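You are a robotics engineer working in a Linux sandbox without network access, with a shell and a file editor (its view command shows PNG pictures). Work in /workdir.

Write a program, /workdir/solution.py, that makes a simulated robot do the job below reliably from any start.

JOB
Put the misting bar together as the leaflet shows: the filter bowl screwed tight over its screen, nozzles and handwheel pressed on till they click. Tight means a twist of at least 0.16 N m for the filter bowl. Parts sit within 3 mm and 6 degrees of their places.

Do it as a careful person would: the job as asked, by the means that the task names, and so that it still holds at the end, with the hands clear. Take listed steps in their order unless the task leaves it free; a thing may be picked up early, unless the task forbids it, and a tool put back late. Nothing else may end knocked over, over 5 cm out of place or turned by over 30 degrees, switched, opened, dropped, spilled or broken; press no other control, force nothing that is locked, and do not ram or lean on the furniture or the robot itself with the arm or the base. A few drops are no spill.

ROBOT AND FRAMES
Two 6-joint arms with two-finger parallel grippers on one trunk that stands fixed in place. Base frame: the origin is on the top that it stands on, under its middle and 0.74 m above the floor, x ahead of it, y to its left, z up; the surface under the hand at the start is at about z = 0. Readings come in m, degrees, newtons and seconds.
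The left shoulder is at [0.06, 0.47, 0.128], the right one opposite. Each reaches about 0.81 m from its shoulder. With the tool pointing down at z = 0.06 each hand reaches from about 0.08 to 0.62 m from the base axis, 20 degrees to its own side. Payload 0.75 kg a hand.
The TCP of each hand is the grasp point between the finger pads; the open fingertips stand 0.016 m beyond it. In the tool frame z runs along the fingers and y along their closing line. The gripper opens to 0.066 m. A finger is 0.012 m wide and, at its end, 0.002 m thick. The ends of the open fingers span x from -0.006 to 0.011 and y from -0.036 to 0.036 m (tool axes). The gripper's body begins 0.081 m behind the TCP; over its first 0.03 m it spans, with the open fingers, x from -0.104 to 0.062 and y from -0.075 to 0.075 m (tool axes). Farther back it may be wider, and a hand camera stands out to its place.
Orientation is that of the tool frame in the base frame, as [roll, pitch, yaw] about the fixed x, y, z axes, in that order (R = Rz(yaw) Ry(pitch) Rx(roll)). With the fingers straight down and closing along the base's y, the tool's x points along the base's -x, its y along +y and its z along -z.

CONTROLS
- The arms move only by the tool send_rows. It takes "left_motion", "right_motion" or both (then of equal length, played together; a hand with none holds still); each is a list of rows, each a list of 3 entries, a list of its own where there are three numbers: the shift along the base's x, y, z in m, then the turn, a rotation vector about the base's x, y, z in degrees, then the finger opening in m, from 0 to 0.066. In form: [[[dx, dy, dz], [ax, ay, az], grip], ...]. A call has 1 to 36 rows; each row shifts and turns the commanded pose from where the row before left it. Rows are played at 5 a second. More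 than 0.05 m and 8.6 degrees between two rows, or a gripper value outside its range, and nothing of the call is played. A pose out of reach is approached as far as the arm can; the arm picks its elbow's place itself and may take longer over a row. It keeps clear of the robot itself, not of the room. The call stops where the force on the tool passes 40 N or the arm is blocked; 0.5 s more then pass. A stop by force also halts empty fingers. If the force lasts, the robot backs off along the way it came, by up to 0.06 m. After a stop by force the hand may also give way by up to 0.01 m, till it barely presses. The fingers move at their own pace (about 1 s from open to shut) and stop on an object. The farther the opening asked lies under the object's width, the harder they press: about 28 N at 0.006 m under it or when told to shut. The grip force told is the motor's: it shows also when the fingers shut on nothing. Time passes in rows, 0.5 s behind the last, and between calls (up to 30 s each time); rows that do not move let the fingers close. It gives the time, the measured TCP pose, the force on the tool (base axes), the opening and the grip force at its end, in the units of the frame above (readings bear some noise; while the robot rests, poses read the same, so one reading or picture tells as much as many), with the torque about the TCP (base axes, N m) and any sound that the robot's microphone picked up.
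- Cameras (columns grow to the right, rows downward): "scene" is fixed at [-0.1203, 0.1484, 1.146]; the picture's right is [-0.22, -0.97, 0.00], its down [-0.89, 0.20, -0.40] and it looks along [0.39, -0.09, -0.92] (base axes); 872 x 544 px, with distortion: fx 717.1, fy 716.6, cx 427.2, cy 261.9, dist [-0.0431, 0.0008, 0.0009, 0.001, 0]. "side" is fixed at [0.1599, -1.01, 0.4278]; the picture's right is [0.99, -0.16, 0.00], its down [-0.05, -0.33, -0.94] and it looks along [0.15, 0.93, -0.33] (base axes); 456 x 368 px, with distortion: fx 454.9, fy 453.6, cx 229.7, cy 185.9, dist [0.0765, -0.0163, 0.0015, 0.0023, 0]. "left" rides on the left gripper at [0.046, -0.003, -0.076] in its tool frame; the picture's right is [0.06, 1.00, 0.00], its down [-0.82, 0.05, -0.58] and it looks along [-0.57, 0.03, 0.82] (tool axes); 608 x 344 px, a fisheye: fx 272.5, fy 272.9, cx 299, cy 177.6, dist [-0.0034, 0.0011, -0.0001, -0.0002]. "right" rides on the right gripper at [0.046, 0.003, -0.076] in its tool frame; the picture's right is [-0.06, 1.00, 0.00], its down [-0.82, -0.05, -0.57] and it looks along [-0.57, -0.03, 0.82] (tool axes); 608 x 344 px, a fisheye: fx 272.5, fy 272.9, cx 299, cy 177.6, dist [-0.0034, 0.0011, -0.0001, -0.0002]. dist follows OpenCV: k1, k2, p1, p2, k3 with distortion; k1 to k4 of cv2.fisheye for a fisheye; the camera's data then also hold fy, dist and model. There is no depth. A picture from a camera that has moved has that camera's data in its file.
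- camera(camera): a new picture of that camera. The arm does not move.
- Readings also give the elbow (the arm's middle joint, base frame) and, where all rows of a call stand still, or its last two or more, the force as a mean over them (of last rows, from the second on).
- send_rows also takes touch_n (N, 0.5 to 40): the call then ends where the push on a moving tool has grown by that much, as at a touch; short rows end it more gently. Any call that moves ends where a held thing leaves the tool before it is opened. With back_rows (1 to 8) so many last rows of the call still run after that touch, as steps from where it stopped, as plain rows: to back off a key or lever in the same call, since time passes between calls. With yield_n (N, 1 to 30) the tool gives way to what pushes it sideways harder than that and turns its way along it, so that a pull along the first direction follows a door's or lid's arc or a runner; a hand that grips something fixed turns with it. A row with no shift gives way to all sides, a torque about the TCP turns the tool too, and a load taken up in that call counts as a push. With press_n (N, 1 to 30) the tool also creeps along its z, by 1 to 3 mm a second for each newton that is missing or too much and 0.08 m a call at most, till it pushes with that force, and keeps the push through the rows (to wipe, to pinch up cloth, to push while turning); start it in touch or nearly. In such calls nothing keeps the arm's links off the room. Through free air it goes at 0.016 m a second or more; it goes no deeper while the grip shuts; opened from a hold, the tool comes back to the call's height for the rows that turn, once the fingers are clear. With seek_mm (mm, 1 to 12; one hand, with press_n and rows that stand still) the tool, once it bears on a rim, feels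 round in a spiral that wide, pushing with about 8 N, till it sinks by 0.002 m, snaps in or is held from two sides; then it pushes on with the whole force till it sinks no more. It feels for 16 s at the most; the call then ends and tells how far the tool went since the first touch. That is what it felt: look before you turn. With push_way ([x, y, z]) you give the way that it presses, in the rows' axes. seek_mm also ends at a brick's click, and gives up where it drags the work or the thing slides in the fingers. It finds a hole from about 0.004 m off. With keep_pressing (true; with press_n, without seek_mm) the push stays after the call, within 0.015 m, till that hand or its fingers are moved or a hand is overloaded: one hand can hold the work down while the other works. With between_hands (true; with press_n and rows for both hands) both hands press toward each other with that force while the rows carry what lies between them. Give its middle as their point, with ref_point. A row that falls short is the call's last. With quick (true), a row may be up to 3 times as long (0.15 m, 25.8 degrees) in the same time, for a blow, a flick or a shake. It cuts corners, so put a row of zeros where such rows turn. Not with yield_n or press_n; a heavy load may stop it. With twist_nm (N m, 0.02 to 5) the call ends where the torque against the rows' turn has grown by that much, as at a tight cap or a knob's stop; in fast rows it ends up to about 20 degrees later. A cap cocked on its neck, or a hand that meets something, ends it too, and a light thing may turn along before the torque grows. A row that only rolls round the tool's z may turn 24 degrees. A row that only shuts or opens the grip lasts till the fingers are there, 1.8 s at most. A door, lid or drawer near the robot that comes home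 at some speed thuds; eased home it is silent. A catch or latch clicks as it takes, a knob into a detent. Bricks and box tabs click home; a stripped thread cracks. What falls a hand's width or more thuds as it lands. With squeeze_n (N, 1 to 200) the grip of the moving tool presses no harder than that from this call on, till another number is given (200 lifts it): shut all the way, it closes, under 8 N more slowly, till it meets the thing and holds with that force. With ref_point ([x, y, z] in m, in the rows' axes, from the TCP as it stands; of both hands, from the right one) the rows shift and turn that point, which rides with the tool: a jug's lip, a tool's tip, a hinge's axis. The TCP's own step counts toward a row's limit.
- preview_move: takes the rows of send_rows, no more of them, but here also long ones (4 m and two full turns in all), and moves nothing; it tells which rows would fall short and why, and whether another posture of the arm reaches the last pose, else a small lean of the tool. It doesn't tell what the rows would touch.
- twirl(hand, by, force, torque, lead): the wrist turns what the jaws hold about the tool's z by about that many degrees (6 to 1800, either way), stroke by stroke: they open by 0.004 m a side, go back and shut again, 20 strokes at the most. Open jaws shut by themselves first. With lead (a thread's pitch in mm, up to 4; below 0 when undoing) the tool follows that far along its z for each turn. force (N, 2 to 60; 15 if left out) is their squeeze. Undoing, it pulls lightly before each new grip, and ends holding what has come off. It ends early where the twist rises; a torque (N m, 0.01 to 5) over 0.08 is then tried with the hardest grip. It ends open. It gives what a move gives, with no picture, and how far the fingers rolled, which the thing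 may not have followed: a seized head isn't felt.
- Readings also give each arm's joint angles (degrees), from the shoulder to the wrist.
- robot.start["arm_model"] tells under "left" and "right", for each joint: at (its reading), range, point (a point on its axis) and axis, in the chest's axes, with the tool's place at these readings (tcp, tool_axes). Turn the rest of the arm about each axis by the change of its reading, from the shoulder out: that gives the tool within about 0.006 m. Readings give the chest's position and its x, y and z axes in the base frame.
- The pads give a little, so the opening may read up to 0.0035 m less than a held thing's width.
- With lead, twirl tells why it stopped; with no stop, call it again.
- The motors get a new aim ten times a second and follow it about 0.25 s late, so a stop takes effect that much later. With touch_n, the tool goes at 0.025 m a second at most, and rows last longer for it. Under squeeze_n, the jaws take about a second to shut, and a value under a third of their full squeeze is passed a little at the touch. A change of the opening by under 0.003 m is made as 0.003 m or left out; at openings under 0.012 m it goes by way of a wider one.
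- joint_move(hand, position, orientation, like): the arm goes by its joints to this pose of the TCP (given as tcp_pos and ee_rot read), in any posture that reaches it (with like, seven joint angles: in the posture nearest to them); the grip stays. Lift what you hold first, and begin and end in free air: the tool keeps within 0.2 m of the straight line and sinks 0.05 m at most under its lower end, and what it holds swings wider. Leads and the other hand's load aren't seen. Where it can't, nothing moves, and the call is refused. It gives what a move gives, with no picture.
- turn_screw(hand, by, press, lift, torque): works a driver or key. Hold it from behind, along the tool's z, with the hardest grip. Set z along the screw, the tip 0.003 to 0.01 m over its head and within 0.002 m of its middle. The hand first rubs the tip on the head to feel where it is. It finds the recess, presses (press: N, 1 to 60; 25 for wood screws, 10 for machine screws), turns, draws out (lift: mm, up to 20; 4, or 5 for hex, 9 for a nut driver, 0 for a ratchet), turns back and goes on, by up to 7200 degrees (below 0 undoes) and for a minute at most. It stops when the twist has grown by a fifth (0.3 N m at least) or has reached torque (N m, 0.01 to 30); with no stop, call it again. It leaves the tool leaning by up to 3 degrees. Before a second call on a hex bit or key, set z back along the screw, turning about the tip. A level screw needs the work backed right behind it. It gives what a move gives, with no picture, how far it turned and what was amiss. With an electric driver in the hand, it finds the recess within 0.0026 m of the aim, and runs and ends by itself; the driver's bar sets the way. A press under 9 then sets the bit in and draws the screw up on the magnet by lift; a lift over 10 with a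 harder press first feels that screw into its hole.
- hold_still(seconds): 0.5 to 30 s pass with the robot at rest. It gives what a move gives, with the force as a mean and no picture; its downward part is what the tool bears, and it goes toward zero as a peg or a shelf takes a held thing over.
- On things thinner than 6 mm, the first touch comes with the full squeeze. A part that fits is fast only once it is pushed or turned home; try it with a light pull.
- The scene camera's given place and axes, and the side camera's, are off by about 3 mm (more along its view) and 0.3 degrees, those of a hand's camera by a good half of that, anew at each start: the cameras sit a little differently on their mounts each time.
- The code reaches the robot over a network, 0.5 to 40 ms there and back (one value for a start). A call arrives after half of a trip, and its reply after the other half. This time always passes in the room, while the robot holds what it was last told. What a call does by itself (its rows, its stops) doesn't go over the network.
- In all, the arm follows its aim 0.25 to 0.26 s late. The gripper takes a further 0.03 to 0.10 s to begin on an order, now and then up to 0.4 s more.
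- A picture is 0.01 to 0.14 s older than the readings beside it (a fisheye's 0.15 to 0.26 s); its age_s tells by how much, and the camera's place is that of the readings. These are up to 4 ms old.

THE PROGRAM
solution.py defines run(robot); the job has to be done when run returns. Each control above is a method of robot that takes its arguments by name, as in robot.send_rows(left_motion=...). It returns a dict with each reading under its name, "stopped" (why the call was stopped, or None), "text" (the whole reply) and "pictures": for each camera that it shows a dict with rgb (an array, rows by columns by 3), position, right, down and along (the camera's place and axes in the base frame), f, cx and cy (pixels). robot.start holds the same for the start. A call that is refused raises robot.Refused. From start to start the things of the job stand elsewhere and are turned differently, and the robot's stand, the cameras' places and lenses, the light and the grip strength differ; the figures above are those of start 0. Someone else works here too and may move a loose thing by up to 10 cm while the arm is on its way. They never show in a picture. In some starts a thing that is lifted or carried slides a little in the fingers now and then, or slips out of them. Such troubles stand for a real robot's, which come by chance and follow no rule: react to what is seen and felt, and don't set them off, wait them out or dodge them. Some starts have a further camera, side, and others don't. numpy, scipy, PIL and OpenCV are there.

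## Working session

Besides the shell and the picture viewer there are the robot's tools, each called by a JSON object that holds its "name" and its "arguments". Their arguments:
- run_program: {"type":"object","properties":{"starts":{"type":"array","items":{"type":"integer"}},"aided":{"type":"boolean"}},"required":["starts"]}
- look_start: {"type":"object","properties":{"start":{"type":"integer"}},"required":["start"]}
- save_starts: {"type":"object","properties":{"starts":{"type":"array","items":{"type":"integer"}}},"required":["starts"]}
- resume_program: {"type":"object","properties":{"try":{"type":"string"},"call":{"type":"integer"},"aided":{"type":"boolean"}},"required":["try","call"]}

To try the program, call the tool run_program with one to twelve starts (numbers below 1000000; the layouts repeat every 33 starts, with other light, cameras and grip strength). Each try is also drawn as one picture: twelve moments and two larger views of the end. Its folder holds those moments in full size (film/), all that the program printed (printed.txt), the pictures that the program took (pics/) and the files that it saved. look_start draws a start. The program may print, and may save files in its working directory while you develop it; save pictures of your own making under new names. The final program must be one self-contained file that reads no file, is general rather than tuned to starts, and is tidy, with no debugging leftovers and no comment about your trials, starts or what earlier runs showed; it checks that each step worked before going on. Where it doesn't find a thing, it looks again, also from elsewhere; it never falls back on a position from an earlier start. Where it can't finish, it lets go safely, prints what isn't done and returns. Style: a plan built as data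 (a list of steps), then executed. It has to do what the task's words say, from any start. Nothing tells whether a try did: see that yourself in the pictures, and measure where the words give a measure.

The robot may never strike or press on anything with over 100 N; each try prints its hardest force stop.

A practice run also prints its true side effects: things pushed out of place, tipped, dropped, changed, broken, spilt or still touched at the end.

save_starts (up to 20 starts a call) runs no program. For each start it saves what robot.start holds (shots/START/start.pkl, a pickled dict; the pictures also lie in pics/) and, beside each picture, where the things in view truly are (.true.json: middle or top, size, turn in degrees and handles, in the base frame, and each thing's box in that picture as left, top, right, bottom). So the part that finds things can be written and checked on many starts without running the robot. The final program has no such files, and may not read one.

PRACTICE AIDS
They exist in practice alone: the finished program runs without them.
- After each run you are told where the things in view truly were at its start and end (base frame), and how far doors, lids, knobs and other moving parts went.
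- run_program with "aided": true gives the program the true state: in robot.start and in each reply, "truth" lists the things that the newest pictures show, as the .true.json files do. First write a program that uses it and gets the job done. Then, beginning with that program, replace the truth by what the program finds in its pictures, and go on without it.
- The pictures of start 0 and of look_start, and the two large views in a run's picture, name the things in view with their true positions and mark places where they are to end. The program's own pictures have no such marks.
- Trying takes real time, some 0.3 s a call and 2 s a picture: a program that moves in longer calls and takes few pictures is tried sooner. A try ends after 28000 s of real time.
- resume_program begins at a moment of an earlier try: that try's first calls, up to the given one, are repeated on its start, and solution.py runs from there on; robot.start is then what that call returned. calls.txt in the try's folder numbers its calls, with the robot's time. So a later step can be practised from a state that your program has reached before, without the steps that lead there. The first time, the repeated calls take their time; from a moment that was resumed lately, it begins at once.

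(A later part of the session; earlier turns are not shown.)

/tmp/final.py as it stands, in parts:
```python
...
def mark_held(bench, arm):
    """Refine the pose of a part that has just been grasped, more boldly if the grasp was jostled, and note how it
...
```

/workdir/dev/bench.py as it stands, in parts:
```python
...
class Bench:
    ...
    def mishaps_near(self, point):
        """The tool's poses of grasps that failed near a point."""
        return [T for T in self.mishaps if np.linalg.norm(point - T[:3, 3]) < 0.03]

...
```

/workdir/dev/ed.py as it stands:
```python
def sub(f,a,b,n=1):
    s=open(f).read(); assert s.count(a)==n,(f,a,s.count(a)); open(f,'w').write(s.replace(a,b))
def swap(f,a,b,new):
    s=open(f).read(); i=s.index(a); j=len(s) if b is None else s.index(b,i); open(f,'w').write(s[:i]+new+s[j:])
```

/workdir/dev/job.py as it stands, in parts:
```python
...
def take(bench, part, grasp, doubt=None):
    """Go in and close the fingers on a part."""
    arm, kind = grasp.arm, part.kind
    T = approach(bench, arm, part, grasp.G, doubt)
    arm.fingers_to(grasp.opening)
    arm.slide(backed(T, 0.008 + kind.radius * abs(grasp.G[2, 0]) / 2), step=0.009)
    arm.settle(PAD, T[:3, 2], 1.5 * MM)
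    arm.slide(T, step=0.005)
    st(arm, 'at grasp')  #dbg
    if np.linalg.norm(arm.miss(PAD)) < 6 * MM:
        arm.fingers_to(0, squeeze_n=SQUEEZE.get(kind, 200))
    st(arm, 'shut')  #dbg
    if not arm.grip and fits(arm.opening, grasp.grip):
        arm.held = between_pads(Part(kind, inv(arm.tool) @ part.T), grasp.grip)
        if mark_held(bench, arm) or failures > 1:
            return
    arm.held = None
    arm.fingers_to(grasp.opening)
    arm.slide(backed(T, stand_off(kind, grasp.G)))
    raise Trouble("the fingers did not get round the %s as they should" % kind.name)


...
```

```bash
cd /workdir/dev && cat final.py b.sh mk.sh tri.sh
```

```text
"""Builds the final solution.py: no debugging lines."""
import re, ast, sys
HEAD = '''"""Puts the misting bar together: handwheel, filter screen, filter bowl, four risers and four nozzles.

The parts are found by their colours and fitted by their edges to models of their shapes. Views of the pipe tell the
arms' zero errors. PLAN, at the end, lists the steps; each checks its result and is tried again if that is wanting.
Poses are 4 x 4 matrices; lengths are in metres unless they are said to be in mm.
"""
'''
SECTIONS = [("core", "Geometry, cameras and solids"), ("track", "Fitting solids to a picture's edges"),
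            ("shapes", "The fingers and the pipe"), ("kin", "Kinematics"), ("world", "Obstacles and free ways"),
            ("rig", "Calibration and arm control"), ("kinds", "The parts"), ("see", "Finding things by their colours"),
            ("marks", "Watching a held part"), ("bench", "The state of the work"), ("look", "Looking"),
            ("grasp", "Choosing grasps"), ("job", "The job")]
out = []
for name, title in SECTIONS:
    s = open(name + '.py').read()
    s = re.sub(r'^from \w+ import \*\n', '', s, flags=re.M)
    s = re.sub(r'^.*#dbg\n', '', s, flags=re.M).strip('\n') + '\n'
    banner = '# ---- %s ----\n\n' % title
    if name == 'core':
        imports, s = s.split('\nMM = ', 1)
        out.append(HEAD + imports + '\n' + banner + 'MM = ' + s)
    else:
        out.append(banner + s)
text = '\n\n'.join(out)
open(sys.argv[1] if len(sys.argv) > 1 else '/workdir/solution.py', 'w').write(text)
tree = ast.parse(text)
for i, l in enumerate(text.split('\n'), 1):
    if len(l) > 120: print('long', i, len(l))
import builtins, collections
loads = collections.Counter(n.id for n in ast.walk(tree) if isinstance(n, ast.Name) and isinstance(n.ctx, ast.Load))
attrs = collections.Counter(n.attr for n in ast.walk(tree) if isinstance(n, ast.Attribute) and isinstance(n.ctx, ast.Load))
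stores = {n.id for n in ast.walk(tree) if isinstance(n, ast.Name) and not isinstance(n.ctx, ast.Load)}
defs = {n.name for n in ast.walk(tree) if isinstance(n, (ast.FunctionDef, ast.ClassDef))}
args = {n.arg for n in ast.walk(tree) if isinstance(n, ast.arg)}
imps = {(a.asname or a.name) for n in ast.walk(tree) if isinstance(n, (ast.Import, ast.ImportFrom)) for a in n.names}
excs = {n.name for n in ast.walk(tree) if isinstance(n, ast.ExceptHandler)}
print('undefined', [k for k in loads if k not in stores | defs | args | imps | excs and not hasattr(builtins, k)])
print('unused', [k for k in stores | defs | imps if not loads[k] and not attrs[k] and not k.startswith('_')])
print('unused attrs', {n.attr for n in ast.walk(tree) if isinstance(n, ast.Attribute) and isinstance(n.ctx, ast.Store) and not attrs[n.attr]})
for f in ast.walk(tree):
    if isinstance(f, ast.FunctionDef):
        ld = {n.id for n in ast.walk(f) if isinstance(n, ast.Name) and isinstance(n.ctx, ast.Load)}
        st = {n.id for n in ast.walk(f) if isinstance(n, ast.Name) and isinstance(n.ctx, ast.Store)} | {a.arg for a in f.args.args}
        u = [k for k in st - ld if k not in ('_', 'self')]
        if u: print('in', f.name, 'unused', u)
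top = collections.Counter([n.name for n in tree.body if isinstance(n, (ast.FunctionDef, ast.ClassDef))] + [t.id for n in tree.body if isinstance(n, ast.Assign) for t in ast.walk(n) if isinstance(t, ast.Name) and isinstance(t.ctx, ast.Store) and t.id.isupper()])
print('twice', [k for k, c in top.items() if c > 1], 'lines', text.count('\n'))
#!/bin/bash
cd /workdir/dev && ./mk.sh core log track shapes kin world rig kinds see marks bench look grasp job ${1:-wrap}
#!/bin/bash
# usage: mk.sh mod1 mod2 ... -> solution.py
cd /workdir/dev
python3 - "$@" <<'PY'
import sys,re
out=[]
for m in sys.argv[1:]:
    s=open(m+'.py').read()
    s=re.sub(r'^from \w+ import \*\n','',s,flags=re.M)
    out.append(s.strip('\n')+'\n')
open('/workdir/solution.py','w').write('\n\n'.join(out))
PY
python3 -m py_compile /workdir/solution.py
#!/bin/bash
for d in ../runs/$1_*; do echo "== $d snaps $(grep -c 'heard: snap' $d/out.txt) $(grep -h 'heard' $d/out.txt | grep -v 'heard: snap$' | cut -c1-40 | tr -s ' ' | tr '\n' ';')"; grep -h "TROUBLE\|SLID\|LOST\|short\|draw out\|lift 3\|Traceback" $d/out.txt | cut -c1-130; done
```

```bash
cd /workdir/dev && python3 - <<'E'
from ed import *
sub('job.py', "if mark_held(bench, arm) or failures > 1:", "if mark_held(bench, arm) or len(bench.mishaps_near(part.middle)) > 1:")
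open('final.py','a').write('''import symtable
table = symtable.symtable(text, 's', 'exec')
known = {s.get_name() for s in table.get_symbols() if s.is_assigned() or s.is_imported() or s.is_namespace()}
def walk(t):
    for s in t.get_symbols():
        if s.is_global() and s.is_referenced() and s.get_name() not in known and not hasattr(builtins, s.get_name()):
            print('UNBOUND', t.get_name(), s.get_name())
    for c in t.get_children():
        walk(c)
walk(table)
''')
E
python3 final.py /tmp/final.py; cat wrap.py force.py drop.py log.py; cat bench.py
```

```text
undefined []
unused ['run']
unused attrs set()
in edges unused ['eye']
twice [] lines 2349
_run=run
def run(robot):
    try: _run(robot)
    except Exception: say(traceback.format_exc()); print(traceback.format_exc()[-600:])
    say('END real %d s'%(time.time()-T0)); dump()
_best=best_grasp
_cnt={}
def best_grasp(bench,part,seat):
    n=_cnt[part.kind.name]=_cnt.get(part.kind.name,0)+1
    if part.kind in (NOZZLE,) and n in (1,4) or part.kind is WHEEL and n==1:
        say('FORCE draw out'); return None
    return _best(bench,part,seat)
_travel=Bench.travel
_done=set()
def travel(self,arm,goal):
    if arm.held and arm.held.kind.name not in _done:
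        _done.add(arm.held.kind.name)
        rng=np.random.default_rng(int(abs(self.robot.start['right_tcp_pos'][0])*1e4)+len(_done))
        T=arm.target; way=self.gauge.pipe()[:3,3]-T[:3,3]; way[2]=0
        for f in (rng.random()*0.6,0.1,0):
            T2=shifted(T,way*f+UP*0.03*rng.random())
            q,sl=arm.chain.inverse(T2)
            if sl[0]>0 and self.room(arm,q,self.load(arm),self.obstacles(arm)+self.floors)[0]>0.01: _travel(self,arm,q[0]); break
        say('DROP',arm.held.kind.name,arm.tool[:3,3])
        arm.grip=min(.066,arm.opening+0.012)
        arm.slide(shifted(arm.target,unit(way)*0.012+UP*0.005),step=0.005); arm.fingers_to(0)
        raise Trouble('test drop')
    _travel(self,arm,goal)
Bench.travel=travel
from core import *
import pickle, traceback, time, os
np.set_printoptions(linewidth=200,suppress=True,precision=2)
OUT=None; TRACE=[]; LOG=[]; T0=time.time(); NOW=[0]; TRUTH=[[]]
def say(*a):
    global OUT
    if OUT is None: OUT=open('out.txt','w')
    print('%4d'%NOW[0],*[round(float(x),2) if isinstance(x,(float,np.floating)) else x for x in a],file=OUT,flush=True)
def said(arm):
    r=arm.reply; NOW[0]=r['time_s']
    for l in r['text'].split('\n'):
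        if l.startswith('heard') or 'short' in l or 'clear' in l: say('   ',l[:250])
def mm(v): return v*np.repeat([57.3,1000],3)
def st(arm,tag=''):
    r=arm.reply; n=arm.name
    say('   ',tag,'miss',arm.miss([0,0,.012])*1000,'F',np.array(r.get(n+'_mean force',r[n+'_ft_force'])),'open %.1f'%(arm.opening*1000),r[n+'_grasp_force'])
def keep(tag,view,b,*things):
    LOG.append(dict(tag=tag,t=NOW[0],name=view.name,pic=dict(rgb=cv2.imencode('.png',view.rgb)[1],f=view.f[0],fy=view.f[1],cx=view.c[0],cy=view.c[1],dist=view.dist[:5],model='fisheye' if view.fisheye else '',right=view.given[:3,0],down=view.given[:3,1],along=view.given[:3,2],position=view.given[:3,3]),
        cam=b.gauge.camera(view),mount=b.gauge.mount(view.name) if view.name!='scene' else None,pipe=None if b.gauge.pipe_guess is None else b.gauge.pipe(),opening={a.name:a.opening for a in b.arms},free=cv2.imencode('.png',view.free.astype('uint8'))[1],grey=b.greys[view.name],
        boards=list(b.boards),things=[(k.name,T.copy()) for k,T in things]))
    return '#%d'%(len(LOG)-1)
def dump(): pickle.dump(LOG,open('log.pkl','wb'))
def where(part): return '%s %s tilt %.0f head %.0f sc %.2f'%(part.kind.name[-6:],(part.middle*1000).round(1),np.degrees(np.arccos(np.clip(part.T[2,2],-1,1))),np.degrees(np.arctan2(part.T[1,2],part.T[0,2])),part.score)
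from rig import *
from marks import *

PARKED = np.radians([0, -25, 95, 0, 80, 0])
CLUTTER = Prism([-2000, -2000, -500], [2000, 2000, 65])
STOCK = {WHEEL: 1, SCREEN: 1, BOWL: 1, RISER: 4, NOZZLE: 4}


def pointing(heading, lean=0.0, cant=0.0):
    """The tool's axes: fingers down, leant toward the heading and canted sideways (degrees), its camera beyond."""
    return Rotation.from_euler("ZYX", [heading, -lean, cant], degrees=True).as_matrix() @ np.diag([-1.0, 1, -1])


class Bench:
    """What is known of the table and the arms, and how to move there."""

    def __init__(self, robot):
        self.robot, self.rng = robot, np.random.default_rng(0)
        self.gauge = Gauge(robot.start, {name: Chain(robot.start, name) for name in HANDS})
        self.arms = left, right = [Arm(robot, name, self.gauge) for name in HANDS]
        left.other, right.other = right, left
        self.greys = {name: table_grey(View(robot.start["pictures"][name])) for name in HANDS + ("scene",)}
        self.leaflet, self.boards, self.cups, self.cloth, self.loose, self.phantoms = None, [], [], [], [], []
        self.fitted, self.begun, self.home, self.mishaps, self.tries = {}, set(), set(), [], 0

    @property
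    def floors(self):
        plate = [] if self.gauge.pipe_guess is None else [Prism([-168, -45, 0], [183, 45, 8], self.gauge.pipe())]
        return [TABLE] + plate + [Prism([-110, -100, 0], [110, 100, 8], T) for T in self.boards]

    def floor(self, X):
        """The height of the table, board or plate under some points."""
        return 0.008 * np.any([floor.distance(X * [1, 1, 0] + UP * 0.004) < -MM for floor in self.floors], 0)

    def lying(self, kind):
        return [part for part in self.loose if part.kind is kind]

    def pipe_solids(self):
        return PIPE + [solid for part in self.fitted.values() for solid in part.kind.solids_at(part.T)]

    def things(self, but=None):
        """All that stands on the floors; but is a loose part or a seat to leave out."""
        things = FIXTURES + self.cups + [r for part in self.loose if part is not but for r in part.kind.rods(part.T)]
        if self.leaflet is not None:
            face = self.leaflet @ at(-101) @ pose(turn([0, np.pi / 6, 0]))
            things += [Prism([0, -213, 0], [170, 213, 312], face)]
        if self.gauge.pipe_guess is not None:
            T = self.gauge.pipe()
            posts = [(16, 55, STEM), (9, 80, STEM), (23, 68, HEAD)] + [(11, 71, x) for x in SOCKETS]
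            things += [Prism([-182, -17, 0], [180, 17, 46], T)] + [rod(r, 0, top, T @ at(x)) for r, top, x in posts]
            things += [r for seat, part in self.fitted.items() if seat is not but for r in part.kind.rods(T @ part.T)]
        return things

    def obstacles(self, arm, but=None, parked=False):
        """The things and the other arm, as it stands or else parked."""
        other = arm.other
        balls = hand_balls(0)[:16] if parked or np.abs(other.goal - PARKED).max() < 0.2 else self.load(other)
        limbs = arm_balls(other.chain, PARKED if parked else other.q, balls)[0]
        return self.things(but) + [rod(r, -r, r, at(x, y, z)) for x, y, z, r in limbs / MM] + stand(other.chain)

    def load(self, arm):
        """Balls for the gripper and what it holds."""
        return np.vstack([hand_balls(arm.opening)] + ([arm.held.kind.balls(arm.held.T)] if arm.held else []))

    def room(self, arm, Q, balls, obstacles):
        """The arm's clearance in each posture, with these balls on its tool."""
        body = arm_balls(arm.chain, Q, balls)
        own = np.linalg.norm(body[:, 13:29, None, :3] - body[:, None, :9, :3], axis=3) - body[:, 13:29, None, 3] - 0.03
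        return np.minimum.reduce([clearance(body, obstacles), clearance(body[:, 9:], stand(arm.chain), 0.04) - 6 * MM,
                                  own.min((1, 2))])

    def way(self, arm, goal, balls, obstacles):
        """A chain of postures to the goal that keeps the farther from things, and from anything low that may have been
        overlooked, the farther it is from its ends. If none is found, less is asked."""
        ends, lists = np.array([arm.goal, goal]), (obstacles, [CLUTTER])
        at_ends = [self.room(arm, ends, balls, things) - slack for things, slack in zip(lists, (MM, 0.01))]

        def are_free(Q):
            away = np.linalg.norm((Q[:, None] - ends) * [1, 1, 1, 0.5, 0.5, 0.25], axis=2)
            return np.all([self.room(arm, Q, balls, things) >= np.minimum(0.02, (room + growth * away).min(1))
                           for things, room in zip(lists, at_ends)], 0)

        lifts = [shifted(T, UP * h) for T in arm.chain.forward(ends)[2] for h in (0.03, 0.07, 0.12, 0.18)]
        likely = np.vstack([arm.chain.inverse(lifts)[0], PARKED])
        for growth in (0.06, 0.06, 0.04, 0.025, 0.015, 0.008):
            pairs = likely[self.rng.integers(len(likely), size=(2, 40))]
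            blends = np.where(self.rng.random((40, 6)) < 0.5, *pairs)
            around = np.repeat(ends, 100, 0) + self.rng.normal(0, 0.4, (200, 6)) * self.rng.random((200, 1))
            around = around[are_free(around)]
            Q = np.vstack([likely, blends, self.rng.permutation(around)[:40]])
            path = route(*ends, Q[(arm.chain.room(Q) > 0) & are_free(Q)], are_free)
            if path is not None:
                return path
        raise Trouble("there is no free way for the %s arm" % arm.name)

    def travel(self, arm, goal):
        """Go to a posture through free air."""
        balls, obstacles = self.load(arm), self.obstacles(arm) + self.floors
        path = self.way(arm, goal, balls, obstacles)
        for i, q in enumerate(path):
            if i:
                arm.swing(q, rest=2 * (i == len(path) - 1 or not arm.aim_known))
            if not arm.aim_known and self.room(arm, arm.q, balls, obstacles)[0] > 0.015:
                arm.regain_aim()

    def lifted(self, arm, T, least=0.0):
        """The tool's pose raised, by at least so much, till it is in free air or nothing more is gained."""
        heights, balls = np.arange(0, 0.145, 0.01), self.load(arm)
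        ups = np.array([shifted(T, UP * h) for h in heights])
        Q, slack = arm.chain.inverse(ups)
        room = self.room(arm, Q, balls, self.obstacles(arm) + self.floors)
        worth = (np.minimum(room, 0.02) + 0.3 * np.minimum(clearance(carried(ups, balls), [CLUTTER]), 0.02)
                 + np.minimum(heights - least, 0) - 0.01 * heights)
        reached = (np.minimum.accumulate(slack) > min(slack[0], 0) - 0.02) & (np.abs(Q - Q[0]).max(1) < 1.2)
        return ups[np.where(reached, worth, -np.inf).argmax()]

    def rise(self, arm, least=0.0):
        T = self.lifted(arm, arm.target, least)
        if T[2, 3] > arm.target[2, 3] + MM:
            arm.slide(T)
        self.spread(arm)

    def reach(self, arm, T):
        """Bring the tool to a pose: up, across and down, with the other arm out of the way unless it holds a part."""
        if not arm.other.held:
            self.park(arm.other)
        self.rise(arm)
        above = self.lifted(arm, T)
        self.travel(arm, arm.chain.inverse(above)[0][0])
        if above[2, 3] > T[2, 3] + MM:
            arm.slide(T)

    def spread(self, arm):
        """Open empty fingers wide, once they have room."""
        if not arm.held and arm.grip < arm.WIDEST:
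            if self.room(arm, arm.q, hand_balls(arm.WIDEST), self.obstacles(arm) + self.floors)[0] > 3 * MM:
                arm.fingers_to(arm.WIDEST)

    def park(self, arm):
        if np.abs(arm.goal - PARKED).max() > 0.15:
            self.rise(arm)
            self.travel(arm, PARKED)

    def viewpoint(self, arm, point, distance, twist=0, lean=0, cant=0):
        """A free pose of the tool, as near as may be to this twist, lean and cant, that has the point well in view."""
        way = point - arm.chain.shoulder
        heading = np.degrees(np.arctan2(way[1], way[0]))
        tries = np.array([(a, b, c, d) for a in (0, -25, 25, -50, 50, -90, 90) for b in (0, -15, 15, 30, 45)
                          for c in (0, -20, 20) for d in (0, 0.04, 0.09)])
        axes = [pointing(heading + twist + a, lean + b, cant + c) for a, b, c, _ in tries]
        T = np.array([pose(R, point - R @ [0.012, 0, distance + more]) for R, more in zip(axes, tries[:, 3])])
        Q, slack = arm.chain.inverse(T)
        room = self.room(arm, Q, self.load(arm), self.obstacles(arm, parked=True) + self.floors + [CLUTTER])
        cost = np.abs(tries) @ [0.005, 0.015, 0.015, 12] - 10 * room
        cost[(slack < 0.05) | (room < 0.012) | (np.abs(Q[:, 3]) > 2.4)] = np.inf
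        return T[cost.argmin()] if np.isfinite(cost.min()) else None

    def nearest_arms(self, point):
        return sorted(self.arms, key=lambda arm: np.linalg.norm(point - arm.chain.shoulder))

    def mishaps_near(self, point):
        """The tool's poses of grasps that failed near a point."""
        return [T for T in self.mishaps if np.linalg.norm(point - T[:3, 3]) < 0.03]

    def forget(self, seat):
        self.fitted.pop(seat, None)
        self.home.discard(seat)
```

```bash
cd /workdir/dev && cat rig.py world.py kin.py
```

```text
from world import *
from log import *

HANDS = ("left", "right")


class Trouble(Exception):
    """A step did not go as meant."""


class Gauge:
    """A Kalman filter for the joints' zero errors, the cameras' mounts and the pipe's place."""

    SLOT = {"left": 0, "right": 12, "scene": 24, "pipe": 30}

    def __init__(self, start, chains):
        self.chains, self.x = chains, np.zeros(36)
        self.mounts = {name: inv(chain.tool(chain.read(start, name))) @ View(start["pictures"][name]).given
                       for name, chain in chains.items()}
        arm = [np.diag(np.radians([1, 0.7, 1, 2.5, 2.5, 2.5]) ** 2), doubt_about([0, 0, 0], 0.25, 0.002)]
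        self.cov = block_diag(*arm, *arm, doubt_about([0, 0, 0], 0.35, 0.004), np.zeros((6, 6)))
        self.pipe_guess = None

    def share(self, name, x, skip=0):
        first = self.SLOT[name] + skip
        return (self.x if x is None else x)[first:first + 6]

    def offsets(self, name, x=None):
        return self.share(name, x)

    def mount(self, name, x=None):
        return self.mounts[name] @ nudge(self.share(name, x, 6))

    def pipe(self, x=None):
        return self.pipe_guess @ nudge(self.share("pipe", x))

    def camera(self, view, x=None):
        if view.name == "scene":
            return view.given @ nudge(self.share("scene", x))
        chain = self.chains[view.name]
        return chain.tool(view.read + self.offsets(view.name, x)) @ self.mount(view.name, x)

    def loosen_pipe(self, angle, shift, guess=None):
        """Allow for the pipe having turned (degrees) and slid (m) on the table, or begin anew from a guess."""
        if guess is not None:
            self.pipe_guess, self.x[30:], self.cov[30:], self.cov[:, 30:] = guess, 0, 0, 0
        self.cov[30:, 30:] += np.diag(np.array([1e-4, 1e-4, np.radians(angle), shift, shift, 1e-5]) ** 2)

    def slope(self, predict, origin, x):
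        v = gap(origin, predict(x))
        return v, np.stack([gap(origin, predict(x + d)) - v for d in np.eye(36) * 1e-6], 1) / 1e-6

    def sight(self, view, solids, predict, blur, least, **how):
        """Fit solids to a picture where predict(x) expects them, and learn from the fit if it scores enough."""
        prior = predict(self.x)
        H = self.slope(predict, prior, self.x)[1]
        fit = locate(view, solids, prior, 2 * H @ self.cov @ H.T + 4 * blur, **how)
        if fit.score >= least:
            soften = np.linalg.inv(np.eye(6) + fit.info @ blur)
            info, pull, x = soften @ fit.info, soften @ fit.pull, self.x
            for _ in range(2):
                v, H = self.slope(predict, fit.T, x)
                cov = np.linalg.solve(np.eye(36) + self.cov @ H.T @ info @ H, self.cov)
                x = self.x + cov @ H.T @ (pull - info @ (v + H @ (self.x - x)))
            self.x, self.cov = x, (cov + cov.T) / 2
        return fit


def between(A, B, shares):
    """Poses on the straight way from A to B."""
    w = rotvec(B[:3, :3] @ A[:3, :3].T)
    return np.array([pose(turn(w * s) @ A[:3, :3], A[:3, 3] + (B[:3, 3] - A[:3, 3]) * s) for s in shares])


class Arm:
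    """Moves one arm to true postures, allowing for its joints' zero errors, give and friction."""

    GIVE = np.radians([0.2, 0.185, 0.17, 0.7, 0.8, 0.6])
    FRICTION = np.radians([0.24, 0.05, 0.15, 0.1, 0.12, 0.28])
    LOAD_FRICTION = np.radians([0, 0.11, 0.1, 0, 0, 0])
    WIDEST = 0.066

    def __init__(self, robot, name, gauge):
        self.robot, self.name, self.gauge, self.chain = robot, name, gauge, gauge.chains[name]
        self.side, self.trim, self.push = np.zeros(6), np.zeros(6), np.zeros(3)
        self.grip, self.clicks, self.other, self.held = self.WIDEST, 0, None, None
        self.note(robot.start)
        self.lose_aim()

    @property
    def q(self):
        return self.read + self.gauge.offsets(self.name)

    @property
    def tool(self):
        return self.chain.tool(self.q)

    @property
    def goal(self):
        return self.wanted + self.gauge.offsets(self.name)

    @property
    def target(self):
        return self.chain.tool(self.goal)

    def note(self, reply):
        self.reply, self.read = reply, self.chain.read(reply, self.name)
        self.opening = reply[self.name + "_opening"]
        self.clicks += any(line.startswith("heard") and ("snap" in line or "click" in line)
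                           for line in reply["text"].splitlines())
        said(self)  #dbg

    def lose_aim(self):
        """After a stop the commanded pose is known only roughly, till regain_aim sets it afresh."""
        self.aim, self.wanted, self.aim_known = self.chain.tool(self.read), self.read, False
        self.trim, self.push = np.zeros(6), np.zeros(3)

    def regain_aim(self):
        if not self.aim_known:
            self.side, self.trim = np.zeros(6), np.zeros(6)
            q = self.commands(self.read[None], self.side, np.zeros((1, 3)))[0]
            T = self.chain.tool(q)
            try:
                self.note(self.robot.joint_move(
                    hand=self.name, position=T[:3, 3].tolist(), like=np.degrees(np.insert(q, 2, 0)).tolist(),
                    orientation=Rotation.from_matrix(T[:3, :3]).as_euler("xyz", degrees=True).tolist()))
            except self.robot.Refused:
                return
            self.aim, self.wanted, self.aim_known = T, self.read, True
            self.check(self.reply["stopped"])

    def check(self, stopped):
        """A stop sets the commanded poses of both arms to the measured ones."""
        if stopped:
            self.other.read = self.other.chain.read(self.reply, self.other.name)
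            self.lose_aim()
            self.other.lose_aim()
            raise Trouble(stopped)

    def commands(self, reads, sides, pushes):
        """The joint aims that bring the readings there while the tool pushes with these forces."""
        points, axes, T = self.chain.forward(reads)
        effort = np.einsum("nji,ni->nj", np.cross(axes, T[:, None, :3, 3] - points), pushes)
        load, sides = self.chain.weight(reads) - effort, sides * (sides * effort > -1)
        return reads - self.GIVE * load + sides * (self.FRICTION + self.LOAD_FRICTION * np.abs(load)) + self.trim

    def send(self, aims, rest=0, **how):
        """Play rows through these commanded poses, then so many rows at rest. Rows count to a tenth of a millimetre."""
        rows = []
        for T in aims:
            v = gap(self.aim, T)
            for left in range(1 + int(max(np.linalg.norm(v[3:]) / 0.049, np.linalg.norm(v[:3]) / 0.148)), 0, -1):
                shift = np.round((T[:3, 3] - self.aim[:3, 3]) / left, 4)
                w = np.round(np.degrees(rotvec(T[:3, :3] @ self.aim[:3, :3].T)) / left, 2)
                rows.append([shift.tolist(), w.tolist(), self.grip])
                self.aim = pose(turn(np.radians(w)) @ self.aim[:3, :3], self.aim[:3, 3] + shift)
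        rows += [[[0, 0, 0], [0, 0, 0], self.grip]] * rest
        for first in range(0, len(rows), 36):
            try:
                self.note(self.robot.send_rows(**{self.name + "_motion": rows[first:first + 36]}, **how))
            except self.robot.Refused as refusal:
                self.check(str(refusal))
            self.check(self.reply["stopped"] or "out of reach" in self.reply["text"] and "a pose is out of reach")

    def follow(self, Q, push=(0, 0, 0), rest=2, **how):
        """Go through true postures, one a row, while the tool's push changes evenly to the one given."""
        reads, sides = Q - self.gauge.offsets(self.name), []
        for step in np.diff(np.vstack([self.wanted, reads]), axis=0):
            self.side = np.where(np.abs(step) > 3e-4, np.sign(step), self.side)
            sides.append(self.side)
        pushes = np.linspace(self.push, push, len(Q) + 1)[1:]
        self.wanted, self.push = reads[-1], pushes[-1]
        self.send(self.chain.forward(self.commands(reads, np.array(sides), pushes))[2], rest, **how)
        if np.linalg.norm(self.miss(np.zeros(3))) > 0.008: say('    far', self.name, rest, self.aim_known, self.miss(np.zeros(3)) * 1000)  #dbg
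        if rest and self.aim_known and np.linalg.norm(self.miss(np.zeros(3))) > 0.025:
            self.check("the %s arm did not get where it was sent" % self.name)

    def roll(self, degrees, step=8.0, **how):
        """Turn the wrist about the tool's z, keeping the push."""
        change = np.eye(6)[5] * self.chain.sense * np.radians(degrees)
        shares = np.linspace(0, 1, 2 + int(abs(degrees) / step))[1:, None]
        self.follow(self.goal + change * shares, self.push, **how)

    def swing(self, q, rest=2):
        """Go evenly in all joints, easing in and out."""
        start = self.goal
        rows = 2 + int(np.linalg.norm((q - start) * [14, 14, 13, 9, 10, 9]))
        self.trim = self.trim * 0.7 ** (rows - 2)
        share = np.linspace(0, 1, rows + 1)[1:, None]
        self.follow(start + (q - start) * (share - 0.1 * np.sin(2 * np.pi * share)), rest=rest)

    def slide(self, T, step=0.012, push=(0, 0, 0), rest=2):
        """Take the tool along a straight line, by at most so much a row."""
        start = self.target
        v = gap(start, T)
        rows = 1 + int(max(np.linalg.norm(v[3:]) / step, np.linalg.norm(v[:3]) * 0.2 / step,
                           np.linalg.norm(push - self.push) / 5))
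        Q, room = self.chain.inverse(between(start, T, np.linspace(0, 1, rows + 1)[1:]))
        if room.min() < -0.1 or np.abs(np.diff(np.vstack([self.goal, Q]), axis=0)).max() > 0.8:
            raise Trouble("the way leaves the arm's reach")
        self.follow(Q, push, rest)

    def miss(self, point):
        """How far a point of the tool (in its frame) lies from where it is wanted."""
        return apply(self.tool, point) - apply(self.target, point)

    def settle(self, point, way=-UP, near=0.9 * MM):
        """Bring that point of the tool onto its line of approach. The joints stick in small moves, so each try backs
        off and comes in again."""
        T = self.target
        for _ in range(5):
            miss = self.miss(point)
            if np.linalg.norm(miss - 0.6 * way * (miss @ way)) < near:
                break
            change = -0.6 * np.linalg.pinv(self.chain.jacobian(self.q), 0.02)[:, 3:] @ miss
            self.trim = self.trim + change
            if abs(change[0]) > 3e-4:
                self.side = np.r_[np.sign(change[0]), self.side[1:]]
            self.follow(self.chain.inverse([pose(p=-way * back * MM) @ T for back in (6, 12, 12, 6, 0)])[0])

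    def fingers_to(self, opening, **how):
        self.grip = float(np.clip(opening, 0, self.WIDEST))
        self.send([], rest=2, **how)
from shapes import *
from kin import *


class Prism:
    """An obstacle: a box between two corners (mm) in some frame, grown sideways by a radius."""

    def __init__(self, lo, hi, frame=np.eye(4), radius=0.0):
        lo, hi = np.array(lo) * MM, np.array(hi) * MM
        centre = frame @ pose(p=(lo + hi) / 2)
        self.back, self.half, self.radius = inv(centre), (hi - lo) / 2, radius * MM
        reach = np.abs(centre[:3, :3]) @ (self.half + [self.radius, self.radius, 0])
        self.lo, self.hi = centre[:3, 3] - reach, centre[:3, 3] + reach

    def distance(self, X):
        x, y, z = (np.abs(apply(self.back, X)) - self.half).T
        flat = np.hypot(np.maximum(x, 0), np.maximum(y, 0)) + np.minimum(np.maximum(x, y), 0) - self.radius
        return np.hypot(np.maximum(flat, 0), np.maximum(z, 0)) + np.minimum(np.maximum(flat, z), 0)


def rod(radius, z0, z1, frame):
    return Prism([0, 0, z0], [0, 0, z1], frame, radius)


def clearance(balls, obstacles, enough=0.03):
    """The least distance of each row of balls (x, y, z, radius) from the obstacles."""
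    flat = balls.reshape(-1, 4)
    lo, hi = (flat[:, :3] - flat[:, 3:] - enough).T.copy(), (flat[:, :3] + flat[:, 3:] + enough).T.copy()
    least = np.full(len(flat), enough)
    for thing in obstacles:
        near = np.flatnonzero(((lo < thing.hi[:, None]) & (hi > thing.lo[:, None])).all(0))
        if len(near):
            least[near] = np.minimum(least[near], thing.distance(flat[near, :3]) - flat[near, 3])
    return least.reshape(balls.shape[:-1]).min(-1)


def hand_balls(opening):
    """Balls that cover the gripper, with a margin that grows away from the fingertips."""
    balls = [(x, y, -98, 25) for x in (-14, 10) for y in (-57, -28, 0, 28, 57)]
    balls += [(-86, 0, -112, 38), (-55, 0, -120, 33), (50, 0, -86, 20), (35, 0, -105, 24), (0, 0, -130, 47),
              (0, 0, -165, 47)]
    for side in (-1, 1):
        balls += [(x, side * (opening / 2 / MM + 13.5), z, 15) for x in (-19, -1, 16) for z in (-44, -60, -76)]
        for z in (16.3, 11, 4, -4, -13, -23, -34):
            k = (16.3 - z) / 51
            balls += [(x, side * (opening / 2 / MM + y), z, 1.5 + 3 * k)
                      for x in np.linspace(-1.8 - 18.3 * k, 8 + 10.1 * k, 3 + (k > 0.5)) for y in (5 * k, 2 + 22 * k)]
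    return np.array(balls) * MM


def carried(T, balls):
    """The balls as they lie in each of the frames T."""
    centres = np.einsum("nij,kj->nki", T[:, :3, :3], balls[:, :3]) + T[:, None, :3, 3]
    return np.concatenate([centres, np.broadcast_to(balls[:, 3:], centres.shape[:2] + (1,))], 2)


def arm_balls(chain, Q, tool_balls):
    """Balls that cover the arm in each posture: the upper arm's five first, then forearm and tool."""
    points, axes, T = chain.forward(Q)
    shoulder, elbow, wrist = points[:, 1], points[:, 2], points[:, 4]
    corner = elbow - np.sin(chain.crook) * np.cross(axes[:, 1], elbow - shoulder)
    links = [(shoulder, corner, t, 0.055) for t in (0.4, 0.55, 0.7, 0.85, 1)]
    links += [(elbow, wrist, t, 0.05 if t < 0.8 else 0.06) for t in np.linspace(0, 1, 8)]
    balls = np.stack([np.c_[a + (b - a) * t, np.full(len(T), r)] for a, b, t, r in links], 1)
    return np.concatenate([balls, carried(T, tool_balls)], 1)


TABLE = Prism([-2000, -2000, -500], [2000, 2000, 0])
FIXTURES = [Prism([-2000, 600, 0], [2000, 900, 2000]), rod(62, 0, 25, at()), rod(32, 0, 1100, at())]


def stand(chain):
    """The foot and the shoulder housing of an arm."""
    foot = pose(p=chain.shoulder * [1, 1, 0])
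    return [rod(105, 0, 14, foot), rod(68, 0, 160, foot), Prism([-170, -55, 0], [0, 55, 75], foot)]


def route(start, goal, waypoints, are_free):
    """The shortest chain of postures from start to goal by way of the waypoints whose every leg is free, or None."""
    nodes = np.vstack([start, goal, waypoints])
    cost = np.linalg.norm((nodes[:, None] - nodes) * [1, 1, 0.8, 0.4, 0.5, 0.3], axis=2) + 0.15
    checked = set()
    for _ in range(500):
        before = dijkstra(cost, indices=0, return_predecessors=True)[1]
        if before[1] < 0:
            break
        path = [1]
        while path[0]:
            path.insert(0, before[path[0]])
        for a, b in zip(path, path[1:]):
            leg = np.linspace(nodes[a], nodes[b], 3 + int(np.abs(nodes[b] - nodes[a]).max() / 0.03))
            if (a, b) not in checked and not are_free(leg).all():
                cost[a, b] = cost[b, a] = np.inf
                break
            checked.add((a, b))
        else:
            return nodes[path]
    return None
from core import *


def spin(axis, angle):
    return Rotation.from_rotvec(np.multiply.outer(angle, axis)).as_matrix()


def wrap(angle):
    return (angle + np.pi) % (2 * np.pi) - np.pi


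class Chain:
    """The kinematics of one arm; joint angles are in radians, one row a posture."""

    def __init__(self, start, name):
        model = start["arm_model"][name]
        point = np.array(model["point"])
        upper = point[3] - point[1]
        self.sense = np.sign(model["axis"][0][2])
        self.shoulder = point[1] + np.round(start["chest position"], 3)
        self.upper, self.fore = np.linalg.norm(upper), np.linalg.norm(point[5] - point[3])
        self.hand = np.linalg.norm(model["tcp"] - point[5])
        heading = self.sense * np.radians(model["at"][0])
        self.crook = np.arctan2(upper[:2] @ [np.cos(heading), np.sin(heading)], upper[2]) - np.radians(model["at"][1])
        self.limits = np.radians(np.delete(model["range"], 2, 0))

    def forward(self, Q):
        """The joints' points and axes, and the tool's poses."""
        Q = np.atleast_2d(Q)
        roll, pitch = UP * self.sense, np.array([0.0, 1, 0])
        links = [(roll, 0 * UP), (pitch, self.upper * np.array([np.sin(self.crook), 0, np.cos(self.crook)])),
                 (pitch, self.fore * UP), (roll, 0 * UP), (pitch, 0 * UP), (roll, self.hand * UP)]
        R, p = np.tile(np.eye(3), (len(Q), 1, 1)), np.tile(self.shoulder, (len(Q), 1))
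        points, axes = [], []
        for angle, (axis, link) in zip(Q.T, links):
            points.append(p)
            axes.append(R @ axis)
            R = R @ spin(axis, angle)
            p = p + R @ link
        T = np.tile(np.eye(4), (len(Q), 1, 1))
        T[:, :3, :3], T[:, :3, 3] = R, p
        return np.stack(points, 1), np.stack(axes, 1), T

    def tool(self, q):
        return self.forward(q)[2][0]

    def jacobian(self, q):
        """Turn and shift of the tool (base axes) for each joint."""
        points, axes, T = (x[0] for x in self.forward(q))
        return np.c_[axes, np.cross(axes, T[:3, 3] - points)].T

    def inverse(self, T):
        """Postures for these tool poses, elbow up and wrist bent down, and the least room any joint has left."""
        T = np.reshape(T, (-1, 4, 4))
        w = T[:, :3, 3] - self.hand * T[:, :3, 2] - self.shoulder
        heading, far = np.arctan2(w[:, 1], w[:, 0]), np.linalg.norm(w, axis=1)
        bend = np.arccos(np.clip((far ** 2 - self.upper ** 2 - self.fore ** 2) / (2 * self.upper * self.fore), -1, 1))
        lean = np.arccos(w[:, 2] / far) - np.arctan2(self.fore * np.sin(bend), self.upper + self.fore * np.cos(bend))
        W = (spin(UP, heading) @ spin([0, 1, 0], lean + bend)).transpose(0, 2, 1) @ T[:, :3, :3]
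        Q = np.stack([self.sense * heading, lean - self.crook, bend + self.crook,
                      self.sense * np.arctan2(W[:, 1, 2], W[:, 0, 2]), np.arccos(np.clip(W[:, 2, 2], -1, 1)),
                      self.sense * np.arctan2(W[:, 2, 1], -W[:, 2, 0])], 1)
        return Q, self.room(Q)

    def room(self, Q):
        """How far (radians) postures keep from the joints' ends, a straight elbow and a straight wrist."""
        lo = np.maximum(self.limits[:, 0], [-9, -9, self.crook + 0.12, -9, 0.15, -9])
        return np.minimum(Q - lo, self.limits[:, 1] - Q).min(-1)

    def weight(self, Q):
        """Roughly the torque of gravity on each joint (N m)."""
        points, axes, T = self.forward(Q)
        masses = [(1, 0.8, (points[:, 1] + points[:, 2]) / 2), (2, 0.55, 0.4 * points[:, 2] + 0.6 * points[:, 4]),
                  (5, 0.7, points[:, 4] + T[:, :3, :3] @ [-0.02, 0, 0.09])]
        return sum((np.arange(6) <= last) * (np.cross(centre[:, None] - points, -9.81 * mass * UP) * axes).sum(2)
                   for last, mass, centre in masses)

    def read(self, reply, name):
        """The posture that best fits all of a reply's readings."""
        q = np.radians(np.delete(reply[name + "_joint angles"], 2))
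        T, R = self.tool(q), Rotation.from_euler("xyz", reply[name + "_ee_rot"], degrees=True).as_matrix()
        miss = np.r_[rotvec(R @ T[:3, :3].T), reply[name + "_tcp_pos"] - T[:3, 3]]
        J, w = self.jacobian(q), np.repeat([1 / 0.001, 1 / 0.0001], 3) ** 2
        return q + np.linalg.solve(J.T * w @ J + np.eye(6) / 0.0008 ** 2, J.T @ (w * miss))
```

```bash
cd /workdir/dev && ./mk.sh core log track shapes kin world rig kinds see marks bench look grasp job force wrap && tail -15 /workdir/solution.py
```

```text
_best=best_grasp
_cnt={}
def best_grasp(bench,part,seat):
    n=_cnt[part.kind.name]=_cnt.get(part.kind.name,0)+1
    if part.kind in (NOZZLE,) and n in (1,4) or part.kind is WHEEL and n==1:
        say('FORCE draw out'); return None
    return _best(bench,part,seat)


_run=run
def run(robot):
    try: _run(robot)
    except Exception: say(traceback.format_exc()); print(traceback.format_exc()[-600:])
    say('END real %d s'%(time.time()-T0)); dump()
```

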